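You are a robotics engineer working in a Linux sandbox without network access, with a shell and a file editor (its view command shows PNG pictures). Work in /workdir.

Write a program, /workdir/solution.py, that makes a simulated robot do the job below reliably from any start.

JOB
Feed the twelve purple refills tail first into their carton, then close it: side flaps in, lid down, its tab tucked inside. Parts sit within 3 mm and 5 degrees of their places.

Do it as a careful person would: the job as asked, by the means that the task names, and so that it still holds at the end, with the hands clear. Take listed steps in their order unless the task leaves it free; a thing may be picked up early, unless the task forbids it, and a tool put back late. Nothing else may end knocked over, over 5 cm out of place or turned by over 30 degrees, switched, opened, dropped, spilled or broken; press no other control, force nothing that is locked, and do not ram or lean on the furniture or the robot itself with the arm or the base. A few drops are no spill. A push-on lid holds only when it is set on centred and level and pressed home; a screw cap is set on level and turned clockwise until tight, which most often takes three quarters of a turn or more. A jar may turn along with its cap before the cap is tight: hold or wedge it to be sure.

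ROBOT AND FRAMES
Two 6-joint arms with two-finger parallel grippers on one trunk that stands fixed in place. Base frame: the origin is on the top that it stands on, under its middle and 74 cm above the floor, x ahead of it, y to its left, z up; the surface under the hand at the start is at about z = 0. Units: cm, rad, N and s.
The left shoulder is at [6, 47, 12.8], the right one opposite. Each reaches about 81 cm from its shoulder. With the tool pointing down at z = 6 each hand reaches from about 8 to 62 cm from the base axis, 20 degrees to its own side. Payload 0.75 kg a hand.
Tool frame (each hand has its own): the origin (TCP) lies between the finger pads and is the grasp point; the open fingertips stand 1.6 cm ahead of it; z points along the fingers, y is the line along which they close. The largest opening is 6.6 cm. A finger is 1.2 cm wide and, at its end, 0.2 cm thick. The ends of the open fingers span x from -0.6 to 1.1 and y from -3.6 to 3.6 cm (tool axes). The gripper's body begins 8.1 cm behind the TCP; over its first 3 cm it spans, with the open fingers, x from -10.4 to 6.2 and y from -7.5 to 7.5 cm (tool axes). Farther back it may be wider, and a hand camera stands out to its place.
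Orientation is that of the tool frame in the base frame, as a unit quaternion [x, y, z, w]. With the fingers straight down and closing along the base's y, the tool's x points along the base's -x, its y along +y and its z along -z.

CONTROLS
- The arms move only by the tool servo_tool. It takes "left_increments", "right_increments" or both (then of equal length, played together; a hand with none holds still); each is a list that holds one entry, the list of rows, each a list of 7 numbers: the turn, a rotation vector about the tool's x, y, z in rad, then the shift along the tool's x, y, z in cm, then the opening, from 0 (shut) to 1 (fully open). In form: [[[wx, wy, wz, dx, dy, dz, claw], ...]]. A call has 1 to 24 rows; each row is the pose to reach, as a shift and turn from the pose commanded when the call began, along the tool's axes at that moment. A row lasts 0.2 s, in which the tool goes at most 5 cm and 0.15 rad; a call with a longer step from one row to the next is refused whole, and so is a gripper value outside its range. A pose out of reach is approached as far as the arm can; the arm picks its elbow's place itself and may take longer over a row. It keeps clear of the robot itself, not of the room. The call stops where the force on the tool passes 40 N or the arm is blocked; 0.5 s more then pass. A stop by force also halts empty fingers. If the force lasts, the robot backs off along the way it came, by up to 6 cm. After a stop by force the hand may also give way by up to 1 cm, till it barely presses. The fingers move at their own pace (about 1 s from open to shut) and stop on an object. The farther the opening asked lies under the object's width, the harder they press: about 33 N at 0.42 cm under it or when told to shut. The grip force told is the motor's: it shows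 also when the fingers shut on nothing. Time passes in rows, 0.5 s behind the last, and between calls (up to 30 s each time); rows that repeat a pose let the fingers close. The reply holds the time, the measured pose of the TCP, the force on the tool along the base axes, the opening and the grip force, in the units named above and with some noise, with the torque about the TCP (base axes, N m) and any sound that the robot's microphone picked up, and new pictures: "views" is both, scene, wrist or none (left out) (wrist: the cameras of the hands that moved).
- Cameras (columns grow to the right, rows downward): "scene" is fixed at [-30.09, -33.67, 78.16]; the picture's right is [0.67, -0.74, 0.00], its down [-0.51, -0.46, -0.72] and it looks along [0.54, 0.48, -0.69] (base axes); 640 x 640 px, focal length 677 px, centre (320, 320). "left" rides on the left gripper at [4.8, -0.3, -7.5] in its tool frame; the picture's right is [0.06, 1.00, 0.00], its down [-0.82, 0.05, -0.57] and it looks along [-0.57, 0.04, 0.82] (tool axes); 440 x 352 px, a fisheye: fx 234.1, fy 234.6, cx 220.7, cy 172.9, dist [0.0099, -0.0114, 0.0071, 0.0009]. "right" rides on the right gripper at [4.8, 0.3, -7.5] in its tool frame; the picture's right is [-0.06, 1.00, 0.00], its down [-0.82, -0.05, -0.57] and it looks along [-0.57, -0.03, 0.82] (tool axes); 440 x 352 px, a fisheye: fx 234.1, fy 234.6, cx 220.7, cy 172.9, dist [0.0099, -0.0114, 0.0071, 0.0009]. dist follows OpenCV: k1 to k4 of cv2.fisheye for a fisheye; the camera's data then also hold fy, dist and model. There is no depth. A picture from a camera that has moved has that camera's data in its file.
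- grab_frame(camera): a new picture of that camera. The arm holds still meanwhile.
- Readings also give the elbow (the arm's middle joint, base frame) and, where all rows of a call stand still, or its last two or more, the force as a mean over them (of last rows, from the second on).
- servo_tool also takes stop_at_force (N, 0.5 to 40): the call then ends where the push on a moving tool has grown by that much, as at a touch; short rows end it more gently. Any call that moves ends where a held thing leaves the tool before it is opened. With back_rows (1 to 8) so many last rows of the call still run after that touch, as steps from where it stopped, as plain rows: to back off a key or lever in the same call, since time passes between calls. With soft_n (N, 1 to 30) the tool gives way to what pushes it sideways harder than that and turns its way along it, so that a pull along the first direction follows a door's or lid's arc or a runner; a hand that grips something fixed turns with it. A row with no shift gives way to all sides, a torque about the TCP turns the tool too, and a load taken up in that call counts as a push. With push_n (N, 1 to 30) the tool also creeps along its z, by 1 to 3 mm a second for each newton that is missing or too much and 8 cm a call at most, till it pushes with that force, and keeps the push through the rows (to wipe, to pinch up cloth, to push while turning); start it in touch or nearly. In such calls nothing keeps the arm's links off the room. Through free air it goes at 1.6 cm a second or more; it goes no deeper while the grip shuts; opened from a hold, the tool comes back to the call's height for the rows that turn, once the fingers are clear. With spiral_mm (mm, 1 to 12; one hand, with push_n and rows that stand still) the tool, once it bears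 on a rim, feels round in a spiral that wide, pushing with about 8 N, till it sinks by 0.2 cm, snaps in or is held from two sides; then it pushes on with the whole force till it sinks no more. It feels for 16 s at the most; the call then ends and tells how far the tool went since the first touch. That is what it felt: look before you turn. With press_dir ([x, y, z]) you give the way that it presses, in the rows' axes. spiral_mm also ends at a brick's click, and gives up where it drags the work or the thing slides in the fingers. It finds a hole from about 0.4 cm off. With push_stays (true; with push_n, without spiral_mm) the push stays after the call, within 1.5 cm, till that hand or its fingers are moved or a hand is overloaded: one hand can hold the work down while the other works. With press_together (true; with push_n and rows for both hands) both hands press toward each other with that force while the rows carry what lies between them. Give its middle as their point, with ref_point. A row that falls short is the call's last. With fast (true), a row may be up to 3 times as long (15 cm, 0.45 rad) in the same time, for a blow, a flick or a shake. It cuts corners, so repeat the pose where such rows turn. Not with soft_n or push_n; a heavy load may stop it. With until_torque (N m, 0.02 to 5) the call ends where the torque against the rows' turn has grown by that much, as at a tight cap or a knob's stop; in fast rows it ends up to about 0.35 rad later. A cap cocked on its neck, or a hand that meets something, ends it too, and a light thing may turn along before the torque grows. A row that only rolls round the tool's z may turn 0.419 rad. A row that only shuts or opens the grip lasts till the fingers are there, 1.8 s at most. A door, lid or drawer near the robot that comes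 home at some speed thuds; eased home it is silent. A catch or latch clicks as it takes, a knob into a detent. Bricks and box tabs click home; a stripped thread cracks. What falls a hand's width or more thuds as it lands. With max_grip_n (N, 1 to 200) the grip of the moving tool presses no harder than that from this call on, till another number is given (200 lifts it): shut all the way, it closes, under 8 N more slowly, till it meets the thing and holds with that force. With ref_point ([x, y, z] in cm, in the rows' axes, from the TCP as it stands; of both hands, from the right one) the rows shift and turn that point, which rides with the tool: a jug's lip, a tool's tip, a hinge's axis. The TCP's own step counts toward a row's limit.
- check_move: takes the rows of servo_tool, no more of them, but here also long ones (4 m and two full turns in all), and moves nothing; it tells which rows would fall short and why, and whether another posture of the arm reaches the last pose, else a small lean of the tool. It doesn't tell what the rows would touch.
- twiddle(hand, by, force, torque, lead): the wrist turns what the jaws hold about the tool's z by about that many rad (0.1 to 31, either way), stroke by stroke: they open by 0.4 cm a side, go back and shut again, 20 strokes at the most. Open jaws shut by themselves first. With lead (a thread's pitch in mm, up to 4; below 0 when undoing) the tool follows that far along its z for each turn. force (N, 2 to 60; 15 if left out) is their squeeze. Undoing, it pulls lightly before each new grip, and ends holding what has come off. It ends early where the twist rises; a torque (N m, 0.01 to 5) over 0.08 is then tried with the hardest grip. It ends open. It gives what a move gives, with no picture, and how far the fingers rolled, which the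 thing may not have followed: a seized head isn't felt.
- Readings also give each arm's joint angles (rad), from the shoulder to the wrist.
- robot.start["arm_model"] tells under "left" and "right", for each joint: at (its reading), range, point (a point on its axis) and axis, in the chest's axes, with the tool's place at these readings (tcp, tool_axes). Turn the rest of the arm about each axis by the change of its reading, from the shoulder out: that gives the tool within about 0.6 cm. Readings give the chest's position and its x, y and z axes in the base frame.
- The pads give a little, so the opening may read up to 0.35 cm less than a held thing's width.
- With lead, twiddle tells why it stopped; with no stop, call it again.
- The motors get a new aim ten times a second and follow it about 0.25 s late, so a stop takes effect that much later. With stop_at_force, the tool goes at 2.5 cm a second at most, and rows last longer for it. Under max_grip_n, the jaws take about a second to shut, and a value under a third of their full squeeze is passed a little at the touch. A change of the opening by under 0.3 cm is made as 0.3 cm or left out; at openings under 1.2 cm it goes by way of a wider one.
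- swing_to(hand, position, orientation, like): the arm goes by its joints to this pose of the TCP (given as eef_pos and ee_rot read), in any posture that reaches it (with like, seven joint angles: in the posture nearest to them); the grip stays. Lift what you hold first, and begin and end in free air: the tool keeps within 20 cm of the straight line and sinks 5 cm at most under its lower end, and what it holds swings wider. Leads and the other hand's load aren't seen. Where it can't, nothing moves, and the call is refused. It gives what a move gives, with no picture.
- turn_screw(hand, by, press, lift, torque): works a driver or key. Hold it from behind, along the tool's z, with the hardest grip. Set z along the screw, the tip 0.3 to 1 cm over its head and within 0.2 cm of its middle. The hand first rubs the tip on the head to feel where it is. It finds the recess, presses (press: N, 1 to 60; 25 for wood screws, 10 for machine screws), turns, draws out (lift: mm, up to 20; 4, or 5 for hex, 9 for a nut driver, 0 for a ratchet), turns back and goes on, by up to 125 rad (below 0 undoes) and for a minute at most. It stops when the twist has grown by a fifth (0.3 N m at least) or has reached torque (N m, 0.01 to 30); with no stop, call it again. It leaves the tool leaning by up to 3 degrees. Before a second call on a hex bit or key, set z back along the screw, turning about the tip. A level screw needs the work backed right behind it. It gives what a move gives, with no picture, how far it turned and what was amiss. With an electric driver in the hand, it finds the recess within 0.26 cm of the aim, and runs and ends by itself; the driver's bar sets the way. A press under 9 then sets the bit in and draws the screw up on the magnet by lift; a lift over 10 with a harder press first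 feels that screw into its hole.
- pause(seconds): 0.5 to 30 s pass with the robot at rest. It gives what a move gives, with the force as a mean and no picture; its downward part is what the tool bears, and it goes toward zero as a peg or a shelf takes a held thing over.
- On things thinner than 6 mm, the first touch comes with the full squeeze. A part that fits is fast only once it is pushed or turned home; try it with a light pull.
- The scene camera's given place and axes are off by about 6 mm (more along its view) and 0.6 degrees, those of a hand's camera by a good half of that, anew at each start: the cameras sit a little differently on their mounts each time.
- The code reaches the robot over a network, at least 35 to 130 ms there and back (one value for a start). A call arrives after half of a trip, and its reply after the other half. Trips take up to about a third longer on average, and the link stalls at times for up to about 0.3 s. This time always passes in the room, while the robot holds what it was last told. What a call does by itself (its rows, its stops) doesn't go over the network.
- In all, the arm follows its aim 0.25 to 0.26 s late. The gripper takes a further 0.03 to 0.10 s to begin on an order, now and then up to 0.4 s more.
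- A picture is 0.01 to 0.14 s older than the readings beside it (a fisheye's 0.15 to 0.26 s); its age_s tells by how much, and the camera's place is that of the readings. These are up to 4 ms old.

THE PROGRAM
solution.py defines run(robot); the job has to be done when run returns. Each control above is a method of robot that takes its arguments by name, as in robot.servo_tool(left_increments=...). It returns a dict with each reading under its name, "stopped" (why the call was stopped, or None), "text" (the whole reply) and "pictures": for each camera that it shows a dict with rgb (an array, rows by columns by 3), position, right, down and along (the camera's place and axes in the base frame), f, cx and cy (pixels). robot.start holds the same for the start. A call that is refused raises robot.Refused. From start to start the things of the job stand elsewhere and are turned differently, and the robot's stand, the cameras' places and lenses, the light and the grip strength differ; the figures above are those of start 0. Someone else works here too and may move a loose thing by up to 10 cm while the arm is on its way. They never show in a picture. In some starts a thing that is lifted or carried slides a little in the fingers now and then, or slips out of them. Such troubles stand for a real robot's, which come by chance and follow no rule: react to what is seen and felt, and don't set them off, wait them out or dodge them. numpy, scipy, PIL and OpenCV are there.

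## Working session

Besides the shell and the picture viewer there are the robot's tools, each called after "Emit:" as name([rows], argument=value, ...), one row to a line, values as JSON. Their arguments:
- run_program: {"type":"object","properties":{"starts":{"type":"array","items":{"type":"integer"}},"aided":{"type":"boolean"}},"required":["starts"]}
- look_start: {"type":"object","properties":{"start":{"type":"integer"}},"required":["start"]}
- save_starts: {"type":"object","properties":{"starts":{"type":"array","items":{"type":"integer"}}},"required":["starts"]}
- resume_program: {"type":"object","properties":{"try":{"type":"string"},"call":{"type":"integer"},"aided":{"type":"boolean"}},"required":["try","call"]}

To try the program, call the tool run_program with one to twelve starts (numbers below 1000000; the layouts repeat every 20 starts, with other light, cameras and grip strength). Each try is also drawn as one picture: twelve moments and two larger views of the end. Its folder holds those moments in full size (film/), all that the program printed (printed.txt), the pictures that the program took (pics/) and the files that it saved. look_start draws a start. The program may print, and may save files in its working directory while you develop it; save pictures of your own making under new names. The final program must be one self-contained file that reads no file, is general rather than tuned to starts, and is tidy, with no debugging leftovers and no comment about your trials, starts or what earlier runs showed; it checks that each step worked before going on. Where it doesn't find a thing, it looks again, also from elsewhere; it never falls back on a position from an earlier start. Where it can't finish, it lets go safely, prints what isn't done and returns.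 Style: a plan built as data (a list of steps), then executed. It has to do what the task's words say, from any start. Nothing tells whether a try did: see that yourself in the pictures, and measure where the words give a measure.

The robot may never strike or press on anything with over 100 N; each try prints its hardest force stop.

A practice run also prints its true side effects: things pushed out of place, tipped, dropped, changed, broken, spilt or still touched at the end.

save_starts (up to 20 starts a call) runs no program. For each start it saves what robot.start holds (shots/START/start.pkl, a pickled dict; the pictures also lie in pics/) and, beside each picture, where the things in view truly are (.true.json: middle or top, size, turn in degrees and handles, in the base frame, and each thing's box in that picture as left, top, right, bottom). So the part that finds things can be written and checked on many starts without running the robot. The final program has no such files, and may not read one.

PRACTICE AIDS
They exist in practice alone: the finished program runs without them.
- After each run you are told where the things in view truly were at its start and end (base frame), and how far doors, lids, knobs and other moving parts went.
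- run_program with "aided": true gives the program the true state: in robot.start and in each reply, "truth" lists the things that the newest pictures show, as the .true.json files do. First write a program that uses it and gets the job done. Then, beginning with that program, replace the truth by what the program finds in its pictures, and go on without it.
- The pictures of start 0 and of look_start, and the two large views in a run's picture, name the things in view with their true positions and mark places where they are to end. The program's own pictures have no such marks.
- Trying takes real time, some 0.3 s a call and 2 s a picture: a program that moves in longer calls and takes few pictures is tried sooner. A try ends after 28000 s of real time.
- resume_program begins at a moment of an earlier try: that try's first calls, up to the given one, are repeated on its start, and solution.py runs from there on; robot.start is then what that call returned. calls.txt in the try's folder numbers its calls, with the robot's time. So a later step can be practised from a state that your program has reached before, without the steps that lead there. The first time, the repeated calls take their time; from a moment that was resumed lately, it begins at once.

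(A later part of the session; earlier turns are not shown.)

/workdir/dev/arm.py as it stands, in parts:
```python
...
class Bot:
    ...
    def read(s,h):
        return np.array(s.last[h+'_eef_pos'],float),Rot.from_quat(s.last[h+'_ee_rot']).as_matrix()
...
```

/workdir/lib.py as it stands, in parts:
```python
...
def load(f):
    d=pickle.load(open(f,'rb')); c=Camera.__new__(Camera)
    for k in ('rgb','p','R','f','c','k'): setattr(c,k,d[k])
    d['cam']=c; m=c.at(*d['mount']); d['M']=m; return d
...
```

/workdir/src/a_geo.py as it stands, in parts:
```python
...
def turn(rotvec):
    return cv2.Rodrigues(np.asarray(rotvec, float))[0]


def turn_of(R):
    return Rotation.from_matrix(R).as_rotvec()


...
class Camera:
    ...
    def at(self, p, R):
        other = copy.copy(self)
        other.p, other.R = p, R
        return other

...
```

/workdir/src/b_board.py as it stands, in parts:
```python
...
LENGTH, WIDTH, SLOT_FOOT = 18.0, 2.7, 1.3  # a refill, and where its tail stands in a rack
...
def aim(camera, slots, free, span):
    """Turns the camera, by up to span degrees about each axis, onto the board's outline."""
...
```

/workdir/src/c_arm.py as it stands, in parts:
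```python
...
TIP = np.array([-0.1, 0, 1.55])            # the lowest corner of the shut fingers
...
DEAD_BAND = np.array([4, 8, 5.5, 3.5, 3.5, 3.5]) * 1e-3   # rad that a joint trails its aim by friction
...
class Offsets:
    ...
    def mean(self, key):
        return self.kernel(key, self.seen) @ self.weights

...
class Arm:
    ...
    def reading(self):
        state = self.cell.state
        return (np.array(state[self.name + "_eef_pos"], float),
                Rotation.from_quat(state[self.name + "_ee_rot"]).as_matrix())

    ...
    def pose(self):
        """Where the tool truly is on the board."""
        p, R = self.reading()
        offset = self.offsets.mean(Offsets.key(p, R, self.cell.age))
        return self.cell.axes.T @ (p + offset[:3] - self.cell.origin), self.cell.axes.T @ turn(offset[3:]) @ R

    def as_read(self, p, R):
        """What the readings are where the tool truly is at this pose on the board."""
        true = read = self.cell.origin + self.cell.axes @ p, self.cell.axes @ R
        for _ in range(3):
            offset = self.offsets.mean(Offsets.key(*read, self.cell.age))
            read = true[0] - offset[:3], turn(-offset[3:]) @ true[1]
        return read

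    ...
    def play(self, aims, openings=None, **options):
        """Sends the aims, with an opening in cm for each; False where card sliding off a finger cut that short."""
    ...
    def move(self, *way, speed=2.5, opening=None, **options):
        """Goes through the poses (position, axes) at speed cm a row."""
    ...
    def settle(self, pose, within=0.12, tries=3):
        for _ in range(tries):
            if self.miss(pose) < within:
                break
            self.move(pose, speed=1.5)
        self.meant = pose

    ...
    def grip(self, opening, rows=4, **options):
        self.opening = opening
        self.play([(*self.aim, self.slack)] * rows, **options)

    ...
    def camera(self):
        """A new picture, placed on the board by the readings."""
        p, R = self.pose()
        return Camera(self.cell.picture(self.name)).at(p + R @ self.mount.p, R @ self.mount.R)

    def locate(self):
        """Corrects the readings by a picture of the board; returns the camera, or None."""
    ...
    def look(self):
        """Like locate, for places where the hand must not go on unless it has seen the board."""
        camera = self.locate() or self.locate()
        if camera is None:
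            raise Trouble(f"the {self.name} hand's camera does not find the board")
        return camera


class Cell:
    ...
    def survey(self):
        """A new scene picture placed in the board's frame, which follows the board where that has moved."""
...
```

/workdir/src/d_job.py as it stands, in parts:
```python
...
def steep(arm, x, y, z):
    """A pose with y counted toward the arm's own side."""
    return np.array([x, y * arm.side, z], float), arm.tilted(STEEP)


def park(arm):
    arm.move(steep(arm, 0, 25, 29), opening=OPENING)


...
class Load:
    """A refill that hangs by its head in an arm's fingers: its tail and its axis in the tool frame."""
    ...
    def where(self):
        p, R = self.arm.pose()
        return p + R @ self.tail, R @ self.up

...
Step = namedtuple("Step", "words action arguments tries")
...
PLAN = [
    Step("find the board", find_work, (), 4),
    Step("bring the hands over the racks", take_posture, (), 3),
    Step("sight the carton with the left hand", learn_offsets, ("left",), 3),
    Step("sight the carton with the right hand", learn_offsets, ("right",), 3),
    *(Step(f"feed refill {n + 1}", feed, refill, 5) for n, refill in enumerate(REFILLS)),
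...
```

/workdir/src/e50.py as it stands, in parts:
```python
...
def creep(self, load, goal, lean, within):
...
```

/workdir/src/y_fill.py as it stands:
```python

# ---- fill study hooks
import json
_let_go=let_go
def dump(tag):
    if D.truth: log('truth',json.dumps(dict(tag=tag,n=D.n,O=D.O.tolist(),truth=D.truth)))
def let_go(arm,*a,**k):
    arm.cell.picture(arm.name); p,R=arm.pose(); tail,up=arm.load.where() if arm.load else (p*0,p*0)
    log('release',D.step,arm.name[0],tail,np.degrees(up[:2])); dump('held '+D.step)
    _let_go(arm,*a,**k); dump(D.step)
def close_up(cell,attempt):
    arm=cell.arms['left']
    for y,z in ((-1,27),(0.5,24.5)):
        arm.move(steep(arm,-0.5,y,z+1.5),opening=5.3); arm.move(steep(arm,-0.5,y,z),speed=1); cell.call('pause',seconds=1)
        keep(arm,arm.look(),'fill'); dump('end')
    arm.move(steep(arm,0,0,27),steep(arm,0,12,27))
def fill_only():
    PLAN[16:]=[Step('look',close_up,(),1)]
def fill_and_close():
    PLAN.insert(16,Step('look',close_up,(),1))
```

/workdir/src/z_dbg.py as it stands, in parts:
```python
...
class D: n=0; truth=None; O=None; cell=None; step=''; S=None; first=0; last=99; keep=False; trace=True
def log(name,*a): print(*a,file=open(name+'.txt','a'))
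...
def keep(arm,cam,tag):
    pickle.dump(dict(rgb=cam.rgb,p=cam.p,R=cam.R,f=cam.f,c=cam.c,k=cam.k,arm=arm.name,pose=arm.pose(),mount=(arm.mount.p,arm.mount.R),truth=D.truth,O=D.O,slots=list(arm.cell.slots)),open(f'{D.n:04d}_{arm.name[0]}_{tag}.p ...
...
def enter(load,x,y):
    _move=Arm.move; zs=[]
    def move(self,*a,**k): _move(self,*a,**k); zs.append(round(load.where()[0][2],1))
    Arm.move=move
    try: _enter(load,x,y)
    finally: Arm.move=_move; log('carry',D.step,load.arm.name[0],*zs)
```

View /workdir/runs/048_start1626/film.png

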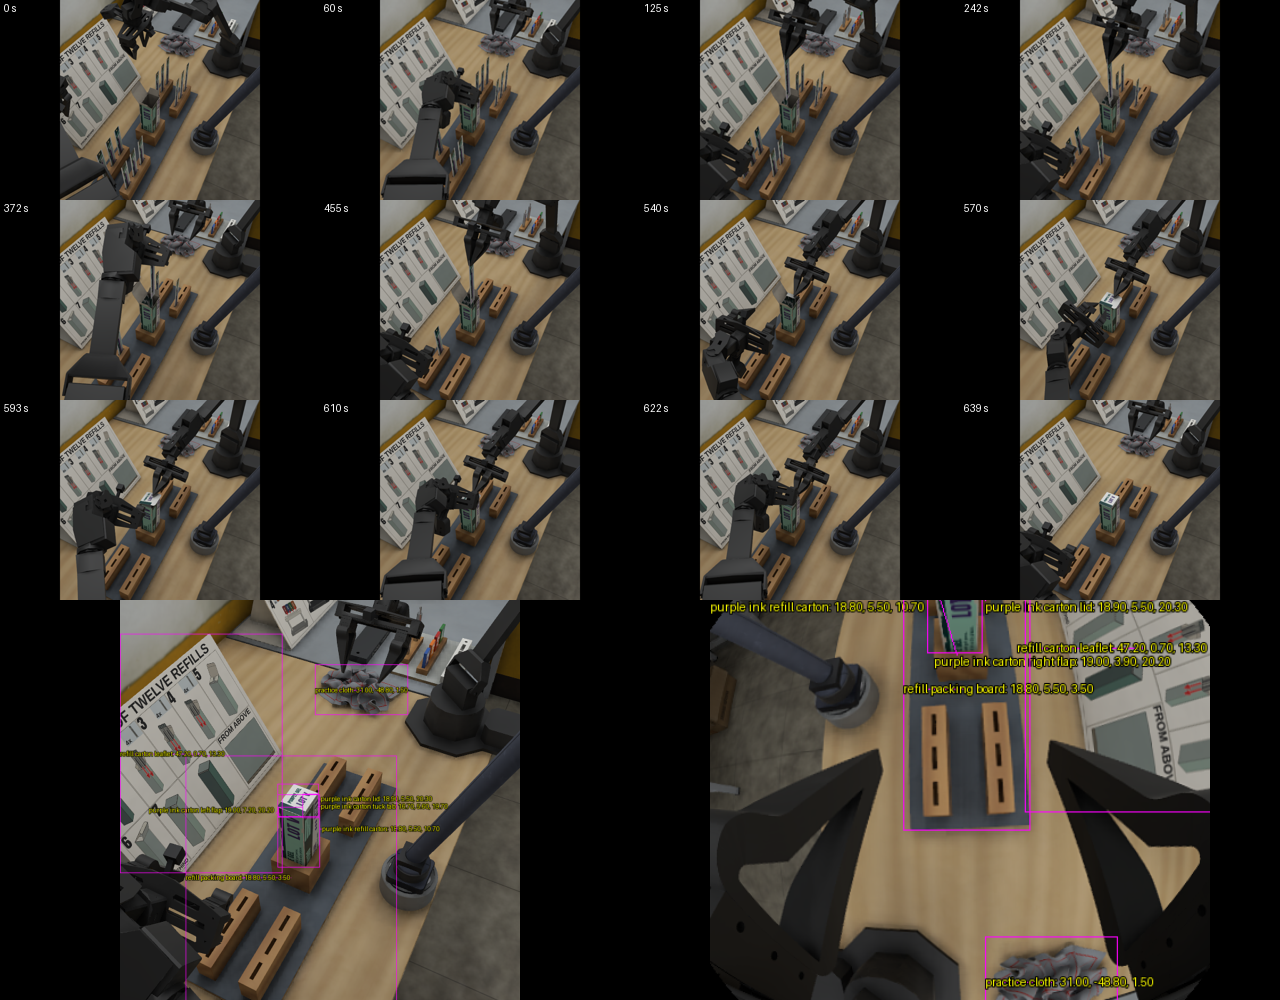

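```bash
cd /workdir && cat > src/e65.py <<'E'
GRASP=19.35; SIDE=1.14
def pick(arm):
    slot = next((slot for slot in arm.cell.slots if slot[1] * arm.side > 0), None)
    x, y = slot[0], abs(slot[1])
    over, head = steep(arm, x, y + 0.85, 22.3), steep(arm, x, y + 0.85, GRASP)
    arm.move(steep(arm, x, y, 26), over, opening=2.6)
    arm.cell.survey()
    arm.look()
    arm.settle(over, 0.3, 1)
    arm.move(head, speed=1.2)
    arm.settle(head, 0.15, 2)
    arm.look()
    arm.grip(0, 5)
    arm.load = Load(arm, slot)
    p, R = arm.pose()
    arm.load.depth = SLOT_FOOT+LENGTH-(p+R@TIP)[2]
    arm.cell.slots.remove(slot)
    arm.move((p + [0, 0, 6], R), speed=1.2)
def led(arm,pose):
    p,R=arm.as_read(*pose); lead=np.mean(arm.leads[-3:],0)
    return p+lead[:3],turn(lead[3:])@R
def way(load,g):
    x,y,corner,lean=g; arm=load.arm; out=-arm.side
    goal=np.array([x+BIAS[arm.name],y*out,corner-LENGTH+load.depth]); room=np.clip(x+1.97,0,.9); less=np.clip((.9-room)*1.5,0,1.1)
    return goal,lambda t,u:load.pose(goal+[-room*t,-.3*out*t,5*u],lean-less*t)
def stroke(load,g,prev,tag):
    arm=load.arm; goal,at=way(load,g); slack=DEAD_BAND*[-1,1,1,1,-1,-1]
    rows=[]
    if prev is not None:
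        was=way(load,prev)[1]; rows=[was(1,0),was(1.2,0),was(1,.5),at(1,1),at(1,1),at(1,1)]
    rows+=[at(t,t) for t in (.8,.6,.4,.2,0,0,0)]
    arm.play([(*led(arm,r),slack) for r in rows])
    p,R=arm.reading(); arm.leads.append(np.r_[arm.aim[0]-p,turn_of(arm.aim[1]@R.T)])
    arm.locate()
    tail,up=load.where(); off=np.degrees(turn_of(arm.pose()[1]@at(0,0)[1].T))
    log('creep',D.step[12:],arm.name[0],tag,goal,'err',tail-goal,off); dump('stroke %s %s'%(D.step[12:],tag))
    return tail-goal,off
def lower(load,n):
    arm=load.arm; out=-arm.side; mouth=load.where()[0][0]; G=goals(n); prev=None
    first=not hasattr(arm,'leads'); trial=(-.6,.8,21.2,2.)
    arm.move(load.pose([mouth,.7*out*np.sign(G[0][1])**(not first),17],.5),way(load,trial if first else G[0])[1](1,1),speed=1)
    if first:
        p,R=arm.reading(); arm.leads=[np.r_[arm.aim[0]-p,turn_of(arm.aim[1]@R.T)]]
        for i in range(3): stroke(load,trial,prev,'trial'); arm.leads=arm.leads[i==0:]; prev=trial
    for g in G:
        for i in range(4):
            err,off=stroke(load,g,prev,'go' if g is G[-1] else 'push'); prev=g
            if err[0]>-.06 and abs(err[1])<.08 and abs(err[2])<.25 and abs(off).max()<.3: break
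def _lg(arm, tight):
    arm.load = None
    arm.grip(0.6)
    p, R = arm.pose()
    arm.move((p + [-.1, 0, 2.0], R), speed=1)
    arm.move(steep(arm, -.3, 0, 26),opening=5.3); arm.move(steep(arm, -.3, 0, 24.5),speed=1)
    keep(arm,arm.locate() or arm.camera(),'fill')
    arm.move(steep(arm, 0, 0, 26),steep(arm, 0, 12, 27))
_let_go=_lg
def feed(cell, attempt, hand, n):
    arm = cell.arms[hand]; other,=[a for a in cell.arms.values() if a is not arm]
    if abs(other.pose()[0][1]) < 22: park(other)
    if arm.load is None: pick(arm)
    enter(arm.load, max(-1.85,min(-.2,XS[n]-.7)), -0.6 * arm.side)
    lower(arm.load, n)
    let_go(arm, False)
BIAS={'left':0,'right':.05}
XS=[1.405-.645*(n//2)-.23*(n%2) for n in range(12)]
SHORT={0:.45,1:.45,2:.45,3:.2}
def goals(n):
    G=[]; corner=[20.9,20.55,20.55][n] if n<3 else 20.35
    if n in (1,3): G.append((XS[n-1]-.41+.1,-.9,20.9,1.5))
    if n==2: G.append((XS[1]-.41+.08,SIDE,20.35,1.5))
    s=SHORT.get(n,0)
    G.append((XS[n]-s+(.03 if n%2 else .06),SIDE,corner,1.9+2.2*s))
    return G
PLAN[4:16]=[Step(f"feed refill {n + 1}", feed, (("left","right","right","left")[n%4], n), 3) for n in range(12)]
def put_back(arm): pass
fill_and_close()
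E
./mk.sh a_geo.py b_board.py c_arm.py d_job.py z_dbg.py y_fill.py e65.py && python3 -c "import ast;ast.parse(open('solution.py').read())"
```

```text
(no output)
```

Emit:
run_program(starts=[1021,1384], aided=true)

```text
start 1021: the program ran to its end; ended at 627 s after 503 calls; force stops 0; side effects: none; picture: runs/088_start1021/film.png
truly, at the start (base frame, cm): purple ink refill middle [14.8, 14.0, 10.3], turned 180.0 degrees; purple ink refill middle [22.8, 14.0, 10.3], turned 180.0 degrees; purple ink refill middle [14.8, 18.5, 10.3], turned 180.0 degrees; purple ink refill middle [22.8, 18.5, 10.3], turned 180.0 degrees; purple ink refill middle [14.8, 23.0, 10.3], turned 180.0 degrees; purple ink refill middle [22.8, 23.0, 10.3], turned 180.0 degrees; purple ink refill middle [14.8, -13.0, 10.3], turned 180.0 degrees; purple ink refill middle [22.8, -13.0, 10.3], turned 180.0 degrees; purple ink refill middle [14.8, -17.5, 10.3], turned 180.0 degrees; purple ink refill middle [22.8, -17.5, 10.3], turned 180.0 degrees; purple ink refill middle [14.8, -22.0, 10.3], turned 180.0 degrees; purple ink refill middle [22.8, -22.0, 10.3], turned 180.0 degrees; purple ink carton tuck tab middle [23.4, 0.5, 24.1], turned to 12.0 degrees (shut 100.0, open 0.0); purple ink carton lid middle [22.0, 0.5, 21.7], turned to 122.0 degrees (shut 0.0, open 150.0); purple ink carton left flap middle [19.0, 3.6, 21.1], turned to 112.0 degrees (shut 0.0, open 140.0); purple ink carton right flap middle [19.0, -2.7, 21.0], turned to 118.0 degrees (shut 0.0, open 140.0)
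truly, at the end (base frame, cm): purple ink carton right flap middle [18.9, -1.1, 20.2], turned to 1.4 degrees (shut 0.0, open 140.0); purple ink carton lid middle [18.9, 0.5, 20.3], turned to 0.0 degrees (shut 0.0, open 150.0); purple ink carton tuck tab middle [16.7, 0.6, 19.7], turned to 83.5 degrees (shut 100.0, open 0.0); purple ink refill carton middle [18.8, 0.5, 10.7], turned -91.0 degrees; refill packing board middle [18.8, 0.5, 3.5], turned -90.0 degrees; refill carton leaflet middle [42.3, -3.3, 13.3], turned -80.0 degrees; practice cloth middle [31.0, -53.8, 1.5], its own corners [[22.3, -47.1, 2.0], [20.2, -60.6, 0.2], [38.8, -59.4, 1.2], [40.8, -49.1, 0.1]], 31% lying open
truly, parts that move: purple ink carton tuck tab turns from 100 (shut) to 0 (open) degrees: 12 at the start, 12 to 100.1 on the way, 83.5 at the end; purple ink carton lid turns from 0 (shut) to 150 (open) degrees: 122 at the start, -0 to 128 on the way, 0 at the end; purple ink carton left flap turns from 0 (shut) to 140 (open) degrees: 112 at the start, 1.4 to 124.6 on the way, 4.7 at the end; purple ink carton right flap turns from 0 (shut) to 140 (open) degrees: 118 at the start, 1.3 to 125.8 on the way, 1.4 at the end
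Done: twelve refills are in the carton, and it is closed.
lid 0 rig 1.4 tuc 83.5 [2. 0.]

start 1384: the program ran to its end; ended at 669 s after 521 calls; force stops 0; side effects: none; picture: runs/088_start1384/film.png
truly, at the start (base frame, cm): purple ink refill middle [14.8, 14.0, 10.3], turned -180.0 degrees; purple ink refill middle [22.8, 14.0, 10.3], turned -180.0 degrees; purple ink refill middle [14.8, 18.5, 10.3], turned -180.0 degrees; purple ink refill middle [22.8, 18.5, 10.3], turned -180.0 degrees; purple ink refill middle [14.8, 23.0, 10.3], turned -180.0 degrees; purple ink refill middle [22.8, 23.0, 10.3], turned -180.0 degrees; purple ink refill middle [14.8, -13.0, 10.3], turned -180.0 degrees; purple ink refill middle [22.8, -13.0, 10.3], turned -180.0 degrees; purple ink refill middle [14.8, -17.5, 10.3], turned -180.0 degrees; purple ink refill middle [22.8, -17.5, 10.3], turned -180.0 degrees; purple ink refill middle [14.8, -22.0, 10.3], turned -180.0 degrees; purple ink refill middle [22.8, -22.0, 10.3], turned -180.0 degrees; purple ink carton tuck tab middle [23.4, 0.5, 24.1], turned to 12.0 degrees (shut 100.0, open 0.0); purple ink carton lid middle [22.0, 0.5, 21.7], turned to 122.0 degrees (shut 0.0, open 150.0); purple ink carton right flap middle [19.0, -2.7, 21.0], turned to 118.0 degrees (shut 0.0, open 140.0); purple ink carton left flap middle [18.9, 3.6, 21.1], turned to 112.0 degrees (shut 0.0, open 140.0)
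truly, at the end (base frame, cm): purple ink carton right flap middle [18.9, -1.1, 20.2], turned to 2.6 degrees (shut 0.0, open 140.0); purple ink carton lid middle [18.9, 0.6, 20.6], turned to 7.9 degrees (shut 0.0, open 150.0); purple ink carton tuck tab middle [16.8, 0.6, 20.2], turned to 100.0 degrees (shut 100.0, open 0.0); purple ink refill carton middle [18.8, 0.6, 10.7], turned -90.0 degrees; refill carton leaflet middle [44.8, 9.9, 13.3], turned -85.0 degrees; refill packing board middle [18.8, 0.5, 3.5], turned -90.0 degrees; practice cloth middle [31.0, -53.8, 1.5], its own corners [[22.3, -47.1, 2.0], [20.3, -60.6, 0.2], [38.8, -59.4, 1.2], [40.8, -49.1, 0.1]], 31% lying open
truly, parts that move: purple ink carton tuck tab turns from 100 (shut) to 0 (open) degrees: 12 at the start, -0 to 100 on the way, 100 at the end; purple ink carton lid turns from 0 (shut) to 150 (open) degrees: 122 at the start, -0 to 128.3 on the way, 7.9 at the end; purple ink carton right flap turns from 0 (shut) to 140 (open) degrees: 118 at the start, 1.4 to 124.6 on the way, 2.6 at the end; purple ink carton left flap turns from 0 (shut) to 140 (open) degrees: 112 at the start, 1.4 to 128.4 on the way, 4.1 at the end
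Done: twelve refills are in the carton, and it is closed.
lid 7.9 rig 2.6 tuc 100 [2.  0.1]
```

```bash
cd /workdir && cat > fc.py <<'E'
import sys,json,numpy as np
def pack(j):
    O=np.array(j['O']); R=[]
    for t in j['truth']:
        if t['name']=='purple ink refill' and abs(t['centre'][1]-O[1])<4 and t['centre'][2]<25:
            yaw=(t['yaw']+90)%180-90
            R.append((*(np.array(t['centre'])-O),t['tilt'],yaw,t['yaw']))
    return sorted(R,key=lambda r:-r[0])
def top(j):
    O=np.array(j['O']); s=''
    for t in j['truth']:
        if t['name'].endswith('lid'): s+='t%+.0f%+.0f '%tuple(10*(np.array(t['pivot'])-O-[2.05,0,0])[:2])
    return s
def f(r):
    return '%.1f%s%.0f%s%d%+d%s'%(r[0],'LR'[int(r[1]>0)],abs(r[1])*10-10,'/' if r[3]!=90 else '|',abs(90-r[3]),r[4],'^%.1f'%(r[2]-10.5) if r[2]>10.7 else '')
def fmt(j): return top(j)+' '.join(f(r) for r in pack(j))
def errs(j):
    R=pack(j); out=[]
    for s in (-1,1):
        row=[r for r in R if r[1]*s>0]
        if len(row)!=6: return 'n/a'
        out.append([(r[0]-(1.63-.652*k),abs(r[1])-1.33,r[4],abs(90-r[3])) for k,r in enumerate(row)])
    E=[out[(k+i)%2][k] for k in range(6) for i in range(2)]
    return 'dx '+' '.join('%+3.0f'%(100*e[0]) for e in E)+' | dy '+' '.join('%.0f'%(-10*e[1]) for e in E)+' | tw '+' '.join('%d'%e[2] for e in E)+' | lean '+''.join('%d'%e[3] for e in E)+' | worst %.2f %.1f'%(max(np.hypot(e[0],e[1]) for e in E),max(np.hypot(e[2]*(e[3]>0),e[3]) for e in E))
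if __name__=='__main__':
    mode=sys.argv[1]
    for d in sys.argv[2:]:
        J=[json.loads(l) for l in open(d+'/truth.txt')]
        if mode=='steps':
            print(d[5:])
            for j in J:
                if j['tag'].startswith('feed'): print(' ',j['tag'][12:],fmt(j))
        elif mode=='early':
            print(d[5:])
            for j in J[:24]:
                if 'trial' not in j['tag'] and 'held' not in j['tag']: print(' ',j['tag'].replace('feed refill ',''),fmt(j))
        elif mode=='err':
            K=[j for j in J if j['tag']=='end']; print(d[5:],top(K[-1]),errs(K[-1])) if K else print(d,'no end')
        else:
            for j in J:
                if j['tag'].split()[0] in mode.split(','): print(' ',j['n'],j['tag'],fmt(j))
E
python3 fc.py err runs/088*; python3 fc.py steps runs/088*; cat runs/088_start1384/close.txt | tail -22; cut -c1-110 runs/088_start1384/creep.txt
```

```text
088_start1021 t-0+0  dx +27  +7 +22 +32 +27 +17 +23 +33 +28 +28 +43 +13 | dy 0 1 2 0 0 2 1 0 0 1 1 0 | tw 0 1 11 9 -1 -5 10 7 -1 -1 1 0 | lean 111111111113 | worst 0.45 11.0
088_start1384 t-0+0  dx +27  +7 +22  +2 +17 +17 +23 +13  +8 +28 +33 -37 | dy 3 0 1 1 3 0 0 1 1 0 3 1 | tw -7 0 8 0 -11 -4 6 5 -8 -9 0 1 | lean 111112222220 | worst 0.47 11.0
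088_start1021
  1 t+0-1 1.7L3/3+0
  2 t+0+1 1.8L2/3+0 1.3R3/3+0
  3 t+0+1 1.8L2/3+0 1.6R3/3+0 1.1R2/4+0
  4 t+0-1 1.9L3/2+0 1.6R2/3+0 1.2R0/3+0 0.9L2/3+1
  5 t+0-1 1.9L3/2+0 1.7R2/2+0 1.2R0/2+5 1.0L3/3+4 0.5L2/3+7
  6 t+0+0 1.9L3/1-1 1.7R3/2+0 1.2R1/2+9 1.1L3/2+4 0.6L3/2-1 0.4R1/2-3
  7 t+0+0 1.9L3/1-1 1.7R3/2+0 1.2R1/2+9 1.1L3/2+4 0.6L3/2-1 0.4R1/2-3 0.0R1/2-2
  8 t+0+0 1.9L3/1-1 1.7R2/2+0 1.2R1/2+9 1.1L3/2+4 0.6L3/2-1 0.4R1/2-3 0.0R1/2-2 -0.4L1/2+1
  9 t+0+0 1.9L3/1-1 1.7R2/2+0 1.2R1/2+9 1.1L3/2+4 0.6L3/2-1 0.4R1/2-3 0.0R1/2-1 -0.4L1/2+1 -0.9L1/2+6
  10 t-0+0 1.9L2/1-1 1.7R3/2-1 1.2R1/2+9 1.1L2/2+3 0.5L2/2-2 0.4R1/2-5 -0.1L2/2+10 -0.2R3/2+10 -0.7L2/2-1 -0.9R3/3-5
  11 t-0+1 1.9L2/1-1 1.7R3/2+0 1.1L2/2+4 1.1R2/2+10 0.5L2/2-2 0.4R2/2-4 -0.1L1/2+11 -0.2R3/2+10 -0.7L2/2+0 -0.9R3/3-4 -1.4R1/3-7
  12 t-0+0 1.9L3/1+0 1.7R2/1+1 1.3L3/1+9 1.2R1/1+11 0.6L3/1-1 0.5R1/1-5 0.0L3/1+7 -0.1R2/1+10 -0.7L3/1-1 -0.7R2/1-1 -1.2R2/1+1 -1.5L3/3+0
088_start1384
  1 t+0+0 1.7L1/3+0
  2 t-0+1 1.8L0/2+0 1.4R2/4-1
  3 t-0+1 1.9L0/1-4 1.6R3/2-1 1.0R2/4+0
  4 t+0-1 1.9L2/1-4 1.7R1/2-1 1.2R0/2+1 1.0L3/2+2
  5 t+0-1 1.9L2/1-4 1.7R1/2-1 1.2R0/2+1 1.0L3/2+2 0.5L1/2+2
  6 t+0+0 1.9L1/1-4 1.7R2/2-1 1.2R1/2+1 1.0L2/2+2 0.5L0/2+1 0.3R2/3-8
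  7 t+0+0 1.9L1/1-4 1.7R2/2-1 1.2R1/2+1 1.0L2/2+2 0.5L0/2+1 0.3R2/2-7 -0.2R1/3-5
  8 t-0+0 1.9L1/1-5 1.7R2/2-1 1.2R1/1+3 1.0L3/2+1 0.5L1/2-7 0.4R2/2-5 -0.1R2/2+2 -0.3L2/2+3
  9 t+0+0 1.9L1/1-5 1.7R2/1+0 1.2R1/1+3 1.0L3/2+1 0.5L1/2-7 0.4R2/2-5 -0.2R2/2+3 -0.3L2/2+4 -0.8L2/2+3
  10 t-0+0 1.9L1/1-6 1.7R3/1-1 1.2R2/1+3 1.0L2/2+0 0.4L0/2-8 0.4R3/2-6 -0.1R3/2+2 -0.3L1/2+3 -0.8L1/2+2 -1.1R2/3-7
  11 t-0+0 1.9L0/1-8 1.7R3/1+0 1.2R2/1+7 1.0L2/1+0 0.5L0/1-11 0.5R3/2-3 -0.1R3/2+5 -0.2L2/2+5 -0.8R3/1-9 -0.9L2/2-8 -1.7R1|0+0
  12 t-0+0 1.9L0/1-7 1.7R3/1+0 1.2R2/1+8 1.0L2/1+0 0.5L0/1-11 0.5R3/2-4 -0.1R3/2+6 -0.2L2/2+5 -0.7R3/2-9 -0.9L2/2-8 -1.3R0/2+0 -2.0L2|0+1
440 l lower_lid F[-0.56  0.8 ] B[3.25 2.09] w4.05 0N lef 18.9 lid 99.2 rig 22.9 tuc 12.9 [2. 0.]
442 l lower_lid F[-0.62  0.64] B[2.27 1.81] w3.15 0N lef 13.7 lid 80.4 rig 23.2 tuc 12.9 [2. 0.]
444 l lower_lid F[-0.96  0.64] B[1.11 1.5 ] w2.27 1N lef 11.9 lid 62.2 rig 22.5 tuc 12.9 [1.6 0.1]
453 r meet_lid T[ 0.14 -1.24  2.34] lef 10.4 lid 43.5 rig 10.9 tuc 12.9 [1.6 0.2]
457 r lower_lid T[-0.67 -1.3   1.42] lef 4.9 lid 21.1 rig 4.9 tuc 12.9 [1.6 0.1]
459 r press_lid T[-1.11 -1.32  0.35] lef 1.4 lid -0 rig 1.4 tuc 12.9 [2.1 0. ]
461 r press_lid T[-1.23 -1.31  2.78] lef 8.1 lid 34.7 rig 8.1 tuc 12.9 [2.1 0.1]
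465 TOP 44.1 False False lef 12.7 lid 47.8 rig 12.7 tuc 13 [2.1 0.1]
476 r meet_lid T[ 0.23 -1.17  2.55] lef 10 lid 40.9 rig 10 tuc 13 [2.1 0.1]
478 r hold_lid T[-0.73 -1.19  1.63] lid 21.5 rig 5 tuc 13 [2.1 0.1]
481 r settled T[-0.89 -1.18  1.44] lid 17.8 rig 4.3 tuc 13 [2.1 0.1] est 17.4
493 l settled F[-3.63  0.61] B[ 2.75 -1.13] w6.61 0N lid 14.7 rig 3.7 tuc 7.6 [2.1 0. ] est 14.1
495 l pinch_tab F[-3.43  0.63] B[ 2.36 -1.  ] w6.01 4N lid 14.4 rig 3.7 tuc 6.4 [2. 0.]
497 l pinch_tab F[-3.08  0.55] B[ 2.72 -0.81] w5.96 6N lid 8.6 rig 2.7 tuc -0 [2.5 0. ]
502 l pinch_tab F[-1.96  0.49] B[ 2.36 -0.38] w4.41 5N lid 22.9 rig 5.3 tuc 100 [2.1 0. ]
504 r sink_tab T[-0.93 -1.13  1.  ] lid 10.5 rig 3 tuc 100 [2.1 0.1]
506 l sink_tab F[-2.5   1.61] B[2.75 0.42] w5.38 0N lid 7.4 rig 2.5 tuc 100 [1.9 0. ]
509 r press_lid T[-0.9  -1.13  0.68] lid 7.3 rig 2.5 tuc 100 [1.8 0. ]
511 r press_lid T[-0.86 -1.05  0.69] lid 7.2 rig 2.5 tuc 100 [1.8 0.1]
513 r press_lid T[-0.9  -1.    0.71] lid 7.1 rig 2.5 tuc 100 [1.8 0.2]
515 r press_lid T[-1.17 -1.22  2.09] lid 7.9 rig 2.6 tuc 100 [2.  0.1]
519 TOP 6.8 False False lid 7.9 rig 2.6 tuc 100 [2.  0.1]
1 l trial [-0.6  -0.8   4.86] err [-0.14 -0.21  0.72] [-1.12 -0.14 -0.25]
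1 l trial [-0.6  -0.8   4.86] err [-0.01  0.02 -0.03] [ 0.06 -0.17  0.14]
1 l trial [-0.6  -0.8   4.86] err [-0.15  0.11  0.16] [ 0.06  0.06 -0.2 ]
1 l go [ 1.02 -1.14  4.56] err [-0.07  0.21  0.04] [ 0.23  0.23 -0.1 ]
1 l go [ 1.02 -1.14  4.56] err [ 0.1   0.07 -0.01] [0.15 0.06 0.15]
2 r trial [-0.55  0.8   4.84] err [-0.22  0.04  0.83] [ 0.87 -0.48  0.15]
2 r trial [-0.55  0.8   4.84] err [-0.05 -0.1   0.02] [-0.02  0.11  0.29]
2 r trial [-0.55  0.8   4.84] err [-0.07 -0.13  0.16] [-0.13 -0.06 -0.03]
2 r push [ 1.15 -0.9   4.54] err [-0.01  0.04  0.15] [ 0.08 -0.05  0.06]
2 r go [0.81 1.14 4.19] err [-0.01  0.07 -0.13] [ 0.05  0.22 -0.31]
2 r go [0.81 1.14 4.19] err [ 0.   -0.   -0.05] [-0.2   0.06  0.03]
3 r push [0.9  1.14 3.62] err [ 0.17 -0.12  0.05] [-0.16 -0.07 -0.29]
3 r push [0.9  1.14 3.62] err [ 0.03 -0.11  0.06] [-0.04 -0.14  0.11]
3 r push [0.9  1.14 3.62] err [ 0.03  0.06 -0.12] [-0.05 -0.12  0.04]
3 r go [0.42 1.14 3.82] err [-0.11  0.11 -0.15] [ 0.11 -0.04  0.21]
3 r go [0.42 1.14 3.82] err [ 0.   -0.01  0.02] [ 0.09 -0.04  0.19]
4 l push [0.45 0.9  4.21] err [ 0.02 -0.11 -0.14] [-0.16 -0.15  0.07]
4 l push [0.45 0.9  4.21] err [-0.05 -0.11  0.02] [-0.15 -0.15  0.08]
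4 l push [0.45 0.9  4.21] err [ 0.01 -0.1  -0.03] [-0.16 -0.01  0.02]
4 l push [0.45 0.9  4.21] err [0.1  0.   0.05] [-0.16 -0.02  0.02]
4 l go [ 0.36 -1.14  3.66] err [ 0.1   0.03 -0.07] [ 0.1   0.03 -0.08]
5 l go [ 0.17 -1.14  3.75] err [-0.12  0.04 -0.04] [-0.01  0.24 -0.24]
5 l go [ 0.17 -1.14  3.75] err [-0.08 -0.07  0.1 ] [-0.06 -0.01  0.18]
5 l go [ 0.17 -1.14  3.75] err [-0.05  0.06 -0.08] [0.16 0.06 0.16]
6 r go [-0.04  1.14  3.4 ] err [-0.07 -0.01  0.03] [0.09 0.21 0.06]
6 r go [-0.04  1.14  3.4 ] err [0.   0.   0.03] [-0.12  0.24 -0.28]
7 r go [-0.42  1.14  3.74] err [-0.04  0.02 -0.04] [-0.1  -0.02 -0.11]
8 l go [-0.73 -1.14  3.39] err [ 0.03  0.09 -0.04] [ 0.15 -0.12  0.  ]
8 l go [-0.73 -1.14  3.39] err [-0.1   0.11 -0.22] [ 0.13  0.12 -0.25]
8 l go [-0.73 -1.14  3.39] err [-0.01 -0.02  0.03] [ 0.22 -0.11 -0.19]
9 l go [-1.11 -1.14  3.54] err [-0.04 -0.08  0.1 ] [-0.01  0.08 -0.15]
9 l go [-1.11 -1.14  3.54] err [ 0.06 -0.12  0.08] [-0.17  0.18  0.14]
9 l go [-1.11 -1.14  3.54] err [ 0.1   0.01 -0.02] [-0.27 -0.03  0.32]
9 l go [-1.11 -1.14  3.54] err [ 0.1  -0.08 -0.03] [ 0.03 -0.2   0.02]
10 r go [-1.32  1.14  3.57] err [-0.02  0.03  0.05] [0.08 0.01 0.07]
11 r go [-1.71  1.14  3.63] err [0.07 0.11 0.05] [ 0.2  -0.34  0.04]
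11 r go [-1.71  1.14  3.63] err [-0.06 -0.1  -0.1 ] [-0.14  0.1  -0.2 ]
11 r go [-1.71  1.14  3.63] err [ 0.05 -0.18 -0.08] [-0.22 -0.04 -0.07]
11 r go [-1.71  1.14  3.63] err [0.12 0.01 0.07] [ 0.18 -0.2   0.11]
12 l go [-2.02 -1.14  3.48] err [-0.    0.05  0.11] [-0.04 -0.19 -0.13]
```

```bash
cd /workdir && cat > sx.py <<'E'
import sys,json,re,numpy as np
from fc import pack,f,top
for d in sys.argv[2:]:
    J=[j for j in (json.loads(l) for l in open(d+'/truth.txt')) if j['tag'].startswith(('stroke','feed'))]
    C=[l for l in open(d+'/creep.txt')]; i=0; lo,hi=map(int,sys.argv[1].split('-'))
    for j in J:
        R=pack(j); H=[r for r in R if r[2]>11.5]; S=[r for r in R if r[2]<=11.5]
        if j['tag'].startswith('stroke'):
            c=C[i]; i+=1; v=[np.array(x.split(),float) for x in re.findall(r'\[([^\]]*)\]',c)]; n=int(c.split()[0])
            if lo<=n<=hi and 'trial' not in c: print(n,c.split()[2],'goal %.2f err %+.2f %+.2f'%(v[0][0],v[1][0],v[1][1]),'held',' '.join(map(f,H)),'|',top(j),' '.join(map(f,S[-4:])))
        elif lo<=int(j['tag'][12:])<=hi: print('    ->',top(j),' '.join(map(f,S[-5:])))
E
python3 sx.py 3-12 runs/088_start1021
```

```text
3 push goal 0.90 err +0.01 -0.05 held 1.1R2/1+2^2.3 | t+0+1  1.8L2/3+0 1.6R3/3+0
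3 go goal 0.42 err -0.06 -0.03 held 0.8R1/3-1^2.5 | t+0+1  1.8L2/3+0 1.6R3/3+0
    -> t+0+1  1.8L2/3+0 1.6R3/3+0 1.1R2/4+0
4 push goal 0.45 err -0.00 +0.08 held 0.7R-1/1-13^2.8 | t+0+1  1.8L2/2+0 1.6R3/3+0 1.2R2/3+0
4 go goal 0.36 err +0.04 -0.03 held 0.7L3/2+13^2.3 | t+0-1  1.9L4/2+0 1.6R2/3+0 1.2R0/3+0
    -> t+0-1  1.9L3/2+0 1.6R2/3+0 1.2R0/3+0 0.9L2/3+1
5 go goal 0.17 err +0.08 +0.03 held 0.5L2/2+8^1.9 | t+0-1  1.9L3/2+0 1.7R2/3+0 1.2R0/3+4 1.0L3/3+4
    -> t+0-1  1.9L3/2+0 1.7R2/2+0 1.2R0/2+5 1.0L3/3+4 0.5L2/3+7
6 go goal -0.04 err +0.00 -0.02 held 0.3R1/2-2^2.1 | t+0+0  1.7R3/2+0 1.2R1/2+7 1.1L2/2+4 0.6L3/2-1
    -> t+0+0  1.7R3/2+0 1.2R1/2+9 1.1L3/2+4 0.6L3/2-1 0.4R1/2-3
7 go goal -0.42 err +0.03 +0.06 held -0.1R2/2-4^2.3 | t+0+0  1.2R1/2+9 1.1L3/2+4 0.6L3/2-1 0.4R1/2-3
7 go goal -0.42 err +0.03 -0.00 held -0.1R1/2+5^2.3 | t+0+0  1.2R1/2+9 1.1L3/2+4 0.6L3/2-1 0.4R1/2-3
    -> t+0+0  1.2R1/2+9 1.1L3/2+4 0.6L3/2-1 0.4R1/2-3 0.0R1/2-2
8 go goal -0.73 err -0.04 -0.04 held -0.5L2/2+5^2.3 | t+0+0  1.1L3/2+4 0.6L3/2-1 0.4R1/2-3 0.0R1/2-2
    -> t+0+0  1.1L3/2+4 0.6L3/2-1 0.4R1/2-3 0.0R1/2-2 -0.4L1/2+1
9 go goal -1.11 err -0.01 +0.04 held -0.8L1/2-5^1.8 | t+0+0  0.6L3/2-1 0.4R1/2-2 0.0R1/2-1 -0.4L1/2+1
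    -> t+0+0  0.6L3/2-1 0.4R1/2-3 0.0R1/2-1 -0.4L1/2+1 -0.9L1/2+6
10 go goal -1.32 err -0.10 -0.04 held -1.1R2/2-5^2.1 | t-0+0  0.4R1/2-3 -0.1R2/2-2 -0.4L1/2+1 -0.8L1/2+1
10 go goal -1.32 err +0.06 -0.06 held -1.1R2/2-2^2.2 | t-0+0  0.4R1/2-5 -0.2L2/2+10 -0.2R2/2+8 -0.7L2/2+0
10 go goal -1.32 err +0.09 -0.03 held -1.0R2/2-3^2.1 | t-0+0  0.4R1/2-5 -0.1L2/2+10 -0.2R3/2+10 -0.7L2/2-1
    -> t-0+0  0.4R1/2-5 -0.1L2/2+10 -0.2R3/2+10 -0.7L2/2-1 -0.9R3/3-5
11 go goal -1.71 err +0.06 -0.04 held -1.4R1/2-7^2.2 | t-0+1  -0.1L1/2+11 -0.3R3/2+10 -0.7L2/2+0 -0.9R3/3-4
    -> t-0+1  -0.1L1/2+11 -0.2R3/2+10 -0.7L2/2+0 -0.9R3/3-4 -1.4R1/3-7
12 go goal -2.02 err +0.11 +0.01 held -1.7L2/2+17^2.2 | t-0+0  -0.2R2/2+11 -0.7L3/2+0 -0.9R2/2-3 -1.3R0/2+1
12 go goal -2.02 err +0.06 -0.03 held -1.7L3/2+16^2.3 | t-0+0  -0.1R2/1+10 -0.7L3/1-2 -0.7R2/1-1 -1.2R2/1+1
    -> t-0+0  -0.1R2/1+10 -0.7L3/1-1 -0.7R2/1-1 -1.2R2/1+1 -1.5L3/3+0
```

```bash
cd /workdir && python3 - <<'E'
s=open('src/e65.py').read()
a=s.index('def led('); b=s.index('def _lg(')
new='''def led(arm,pose):
    p,R=arm.as_read(*pose); lead=np.mean(arm.leads[-5:],0)
    return p+lead[:3],turn(lead[3:])@R
Goal=namedtuple('Goal','x y z lean twist under over')
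def way(load,g):
    arm=load.arm; out=-arm.side
    goal=np.array([g.x+BIAS[arm.name],g.y*out,g.z]); room=np.clip(g.x+1.92,-.1,.9); less=np.clip((.9-room)*1.5,0,1.3)
    def at(t,u):
        tail=goal+[-room*t,-.3*out*t,5*u]; p,R=load.pose([0,0,0],g.lean-less*t); Z=turn([0,0,np.radians(g.twist)*out])
        return tail+Z@p,Z@R
    return goal,at,room
def error(load,g):
    goal,at,_=way(load,g); return load.where()[0]-goal,np.degrees(turn_of(load.arm.pose()[1]@at(0,0)[1].T))
def badness(load,g):
    e,off=error(load,g); return max(-e[0]/g.under,e[0]/g.over,abs(e[1])/(.05 if g.y>0 and g.over<1 else .3),abs(e[2])/.3,abs(off).max()/.35)
def stroke(load,g,prev,tag):
    arm=load.arm; goal,at,room=way(load,g); slack=DEAD_BAND*[-1,1,1,1,-1,-1]
    rows=[]
    if prev is not None:
        was=way(load,prev)[1]; rows=([was(1,0),was(1.2,0),was(1,.5)] if room>.8 else [was(0,.5),was(0,1),was(1.2,1)])+[at(1,1)]*3
    rows+=[at(t,t) for t in (.8,.6,.4,.2,0,0,0)]
    arm.play([(*led(arm,r),slack) for r in rows])
    p,R=arm.reading(); arm.leads.append(np.r_[arm.aim[0]-p,turn_of(arm.aim[1]@R.T)])
def lower(load,n):
    arm=load.arm; out=-arm.side; mouth=load.where()[0][0]; G=goals(n); prev=None
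    first=not hasattr(arm,'leads'); trial=Goal(-.6,.8,5.5,2.,0,0,0)
    arm.move(load.pose([mouth,.7*out*np.sign(G[0][1])**(not first),17],.5),way(load,trial if first else G[0])[1](1,1),speed=1)
    if first:
        p,R=arm.reading(); arm.leads=[np.r_[arm.aim[0]-p,turn_of(arm.aim[1]@R.T)]]
        for i in range(4): stroke(load,trial,prev,'trial'); arm.leads=arm.leads[i==0:]; prev=trial
        arm.locate()
    for g in G:
        for i in range(16):
            stroke(load,g,prev,''); prev=g; limit=1+.08*i
            if i==0 or badness(load,g)<limit: arm.locate(); dump('stroke %s'%D.step[12:]); tail,up=load.where(); log('creep',D.step[12:],arm.name[0],('go' if g is G[-1] else 'push')+str(i),way(load,g)[0],*error(load,g),tail+9*up)
            log('all',D.step[12:],arm.name[0],i,*error(load,g))
            if badness(load,g)<limit: break
'''
s=s[:a]+new+s[b:]
a=s.index('XS=['); b=s.index('PLAN[4:16]')
s=s[:a]+'''XS=[1.50,1.21,.77]+[.53-.65*((n-2)//2)+.24*(1-n%2) for n in range(3,12)]
def goals(n):
    G=[]
    if n in (1,3): G.append(Goal(XS[n-1]-.41+.09-.03,-.9,4.3,1.5,0,.04,9))
    if n==2: G.append(Goal(XS[1]-.41+.08-.03,1.14,3.9,1.5,0,.04,9))
    y=1.1 if n%2 else 1.18
    if n<3: G.append(Goal(XS[n]-.5,y,[4.4,4.1,4.1][n],2.9,0,.15,.15))
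    elif n%2: G.append(Goal(XS[n]+.02,y,6.5,1.9,0,.035,.045))
    else: G.append(Goal(XS[n]+.07,y,6.5,1.9,0,.07,.06))
    return G
'''+s[b:].replace('fill_and_close()','fill_only()')
s=s.replace("def _lg(arm, tight):","def _lg(arm, tight):").replace("arm.move(steep(arm, -.3, 0, 26),opening=5.3); arm.move(steep(arm, -.3, 0, 24.5),speed=1)\n    keep(arm,arm.locate() or arm.camera(),'fill')\n    arm.move(steep(arm, 0, 0, 26),steep(arm, 0, 12, 27))","arm.move(steep(arm, -.3, 0, 26.5),opening=5.3)\n    keep(arm,arm.locate() or arm.camera(),'fill')\n    arm.move(steep(arm, 0, 12, 27))")
open('src/e66.py','w').write(s)
E
cat > sx.py <<'E'
import sys,json,re,numpy as np
from fc import pack,f,top
B={'l':[],'r':[]}
for d in sys.argv[2:]:
    J=[j for j in (json.loads(l) for l in open(d+'/truth.txt')) if j['tag'].startswith(('stroke','feed'))]
    C=[l for l in open(d+'/creep.txt')]; i=0; lo,hi=map(int,sys.argv[1].split('-')); b={'l':[],'r':[]}
    for k,j in enumerate(J):
        R=pack(j); H=[r for r in R if r[2]>11.5]; S=[r for r in R if r[2]<=11.5]
        if j['tag'].startswith('stroke'):
            c=C[i]; i+=1; v=[np.array(x.split(),float) for x in re.findall(r'\[([^\]]*)\]',c)]; n=int(c.split()[0])
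            if H: b[c.split()[1]].append(np.array(H[-1][:3])-v[3])
            last=i==len(C) or C[i].split()[0]!=c.split()[0] or C[i].split()[2][:2]!=c.split()[2][:2]
            if lo<=n<=hi and last: print(n,c.split()[2],'%.2f e%+.2f %+.2f'%(v[0][0],v[1][0],v[1][1]),'|',top(j),' '.join(map(f,S[-3:])),end='\n' if 'push' in c else '')
        elif lo<=int(j['tag'][12:])<=hi: print('  ->',top(j),' '.join(map(f,S[-4:])))
    print(d[5:],'bias',{h:np.mean(b[h],0).round(2).tolist() for h in b},'strokes',len(open(d+'/all.txt').readlines()))
E
./mk.sh a_geo.py b_board.py c_arm.py d_job.py z_dbg.py y_fill.py e66.py && python3 -c "
exec(open('solution.py').read()); print(np.round(XS,2))"
```

```text
[ 1.5   1.21  0.77  0.53  0.12 -0.12 -0.53 -0.77 -1.18 -1.42 -1.83 -2.07]
```

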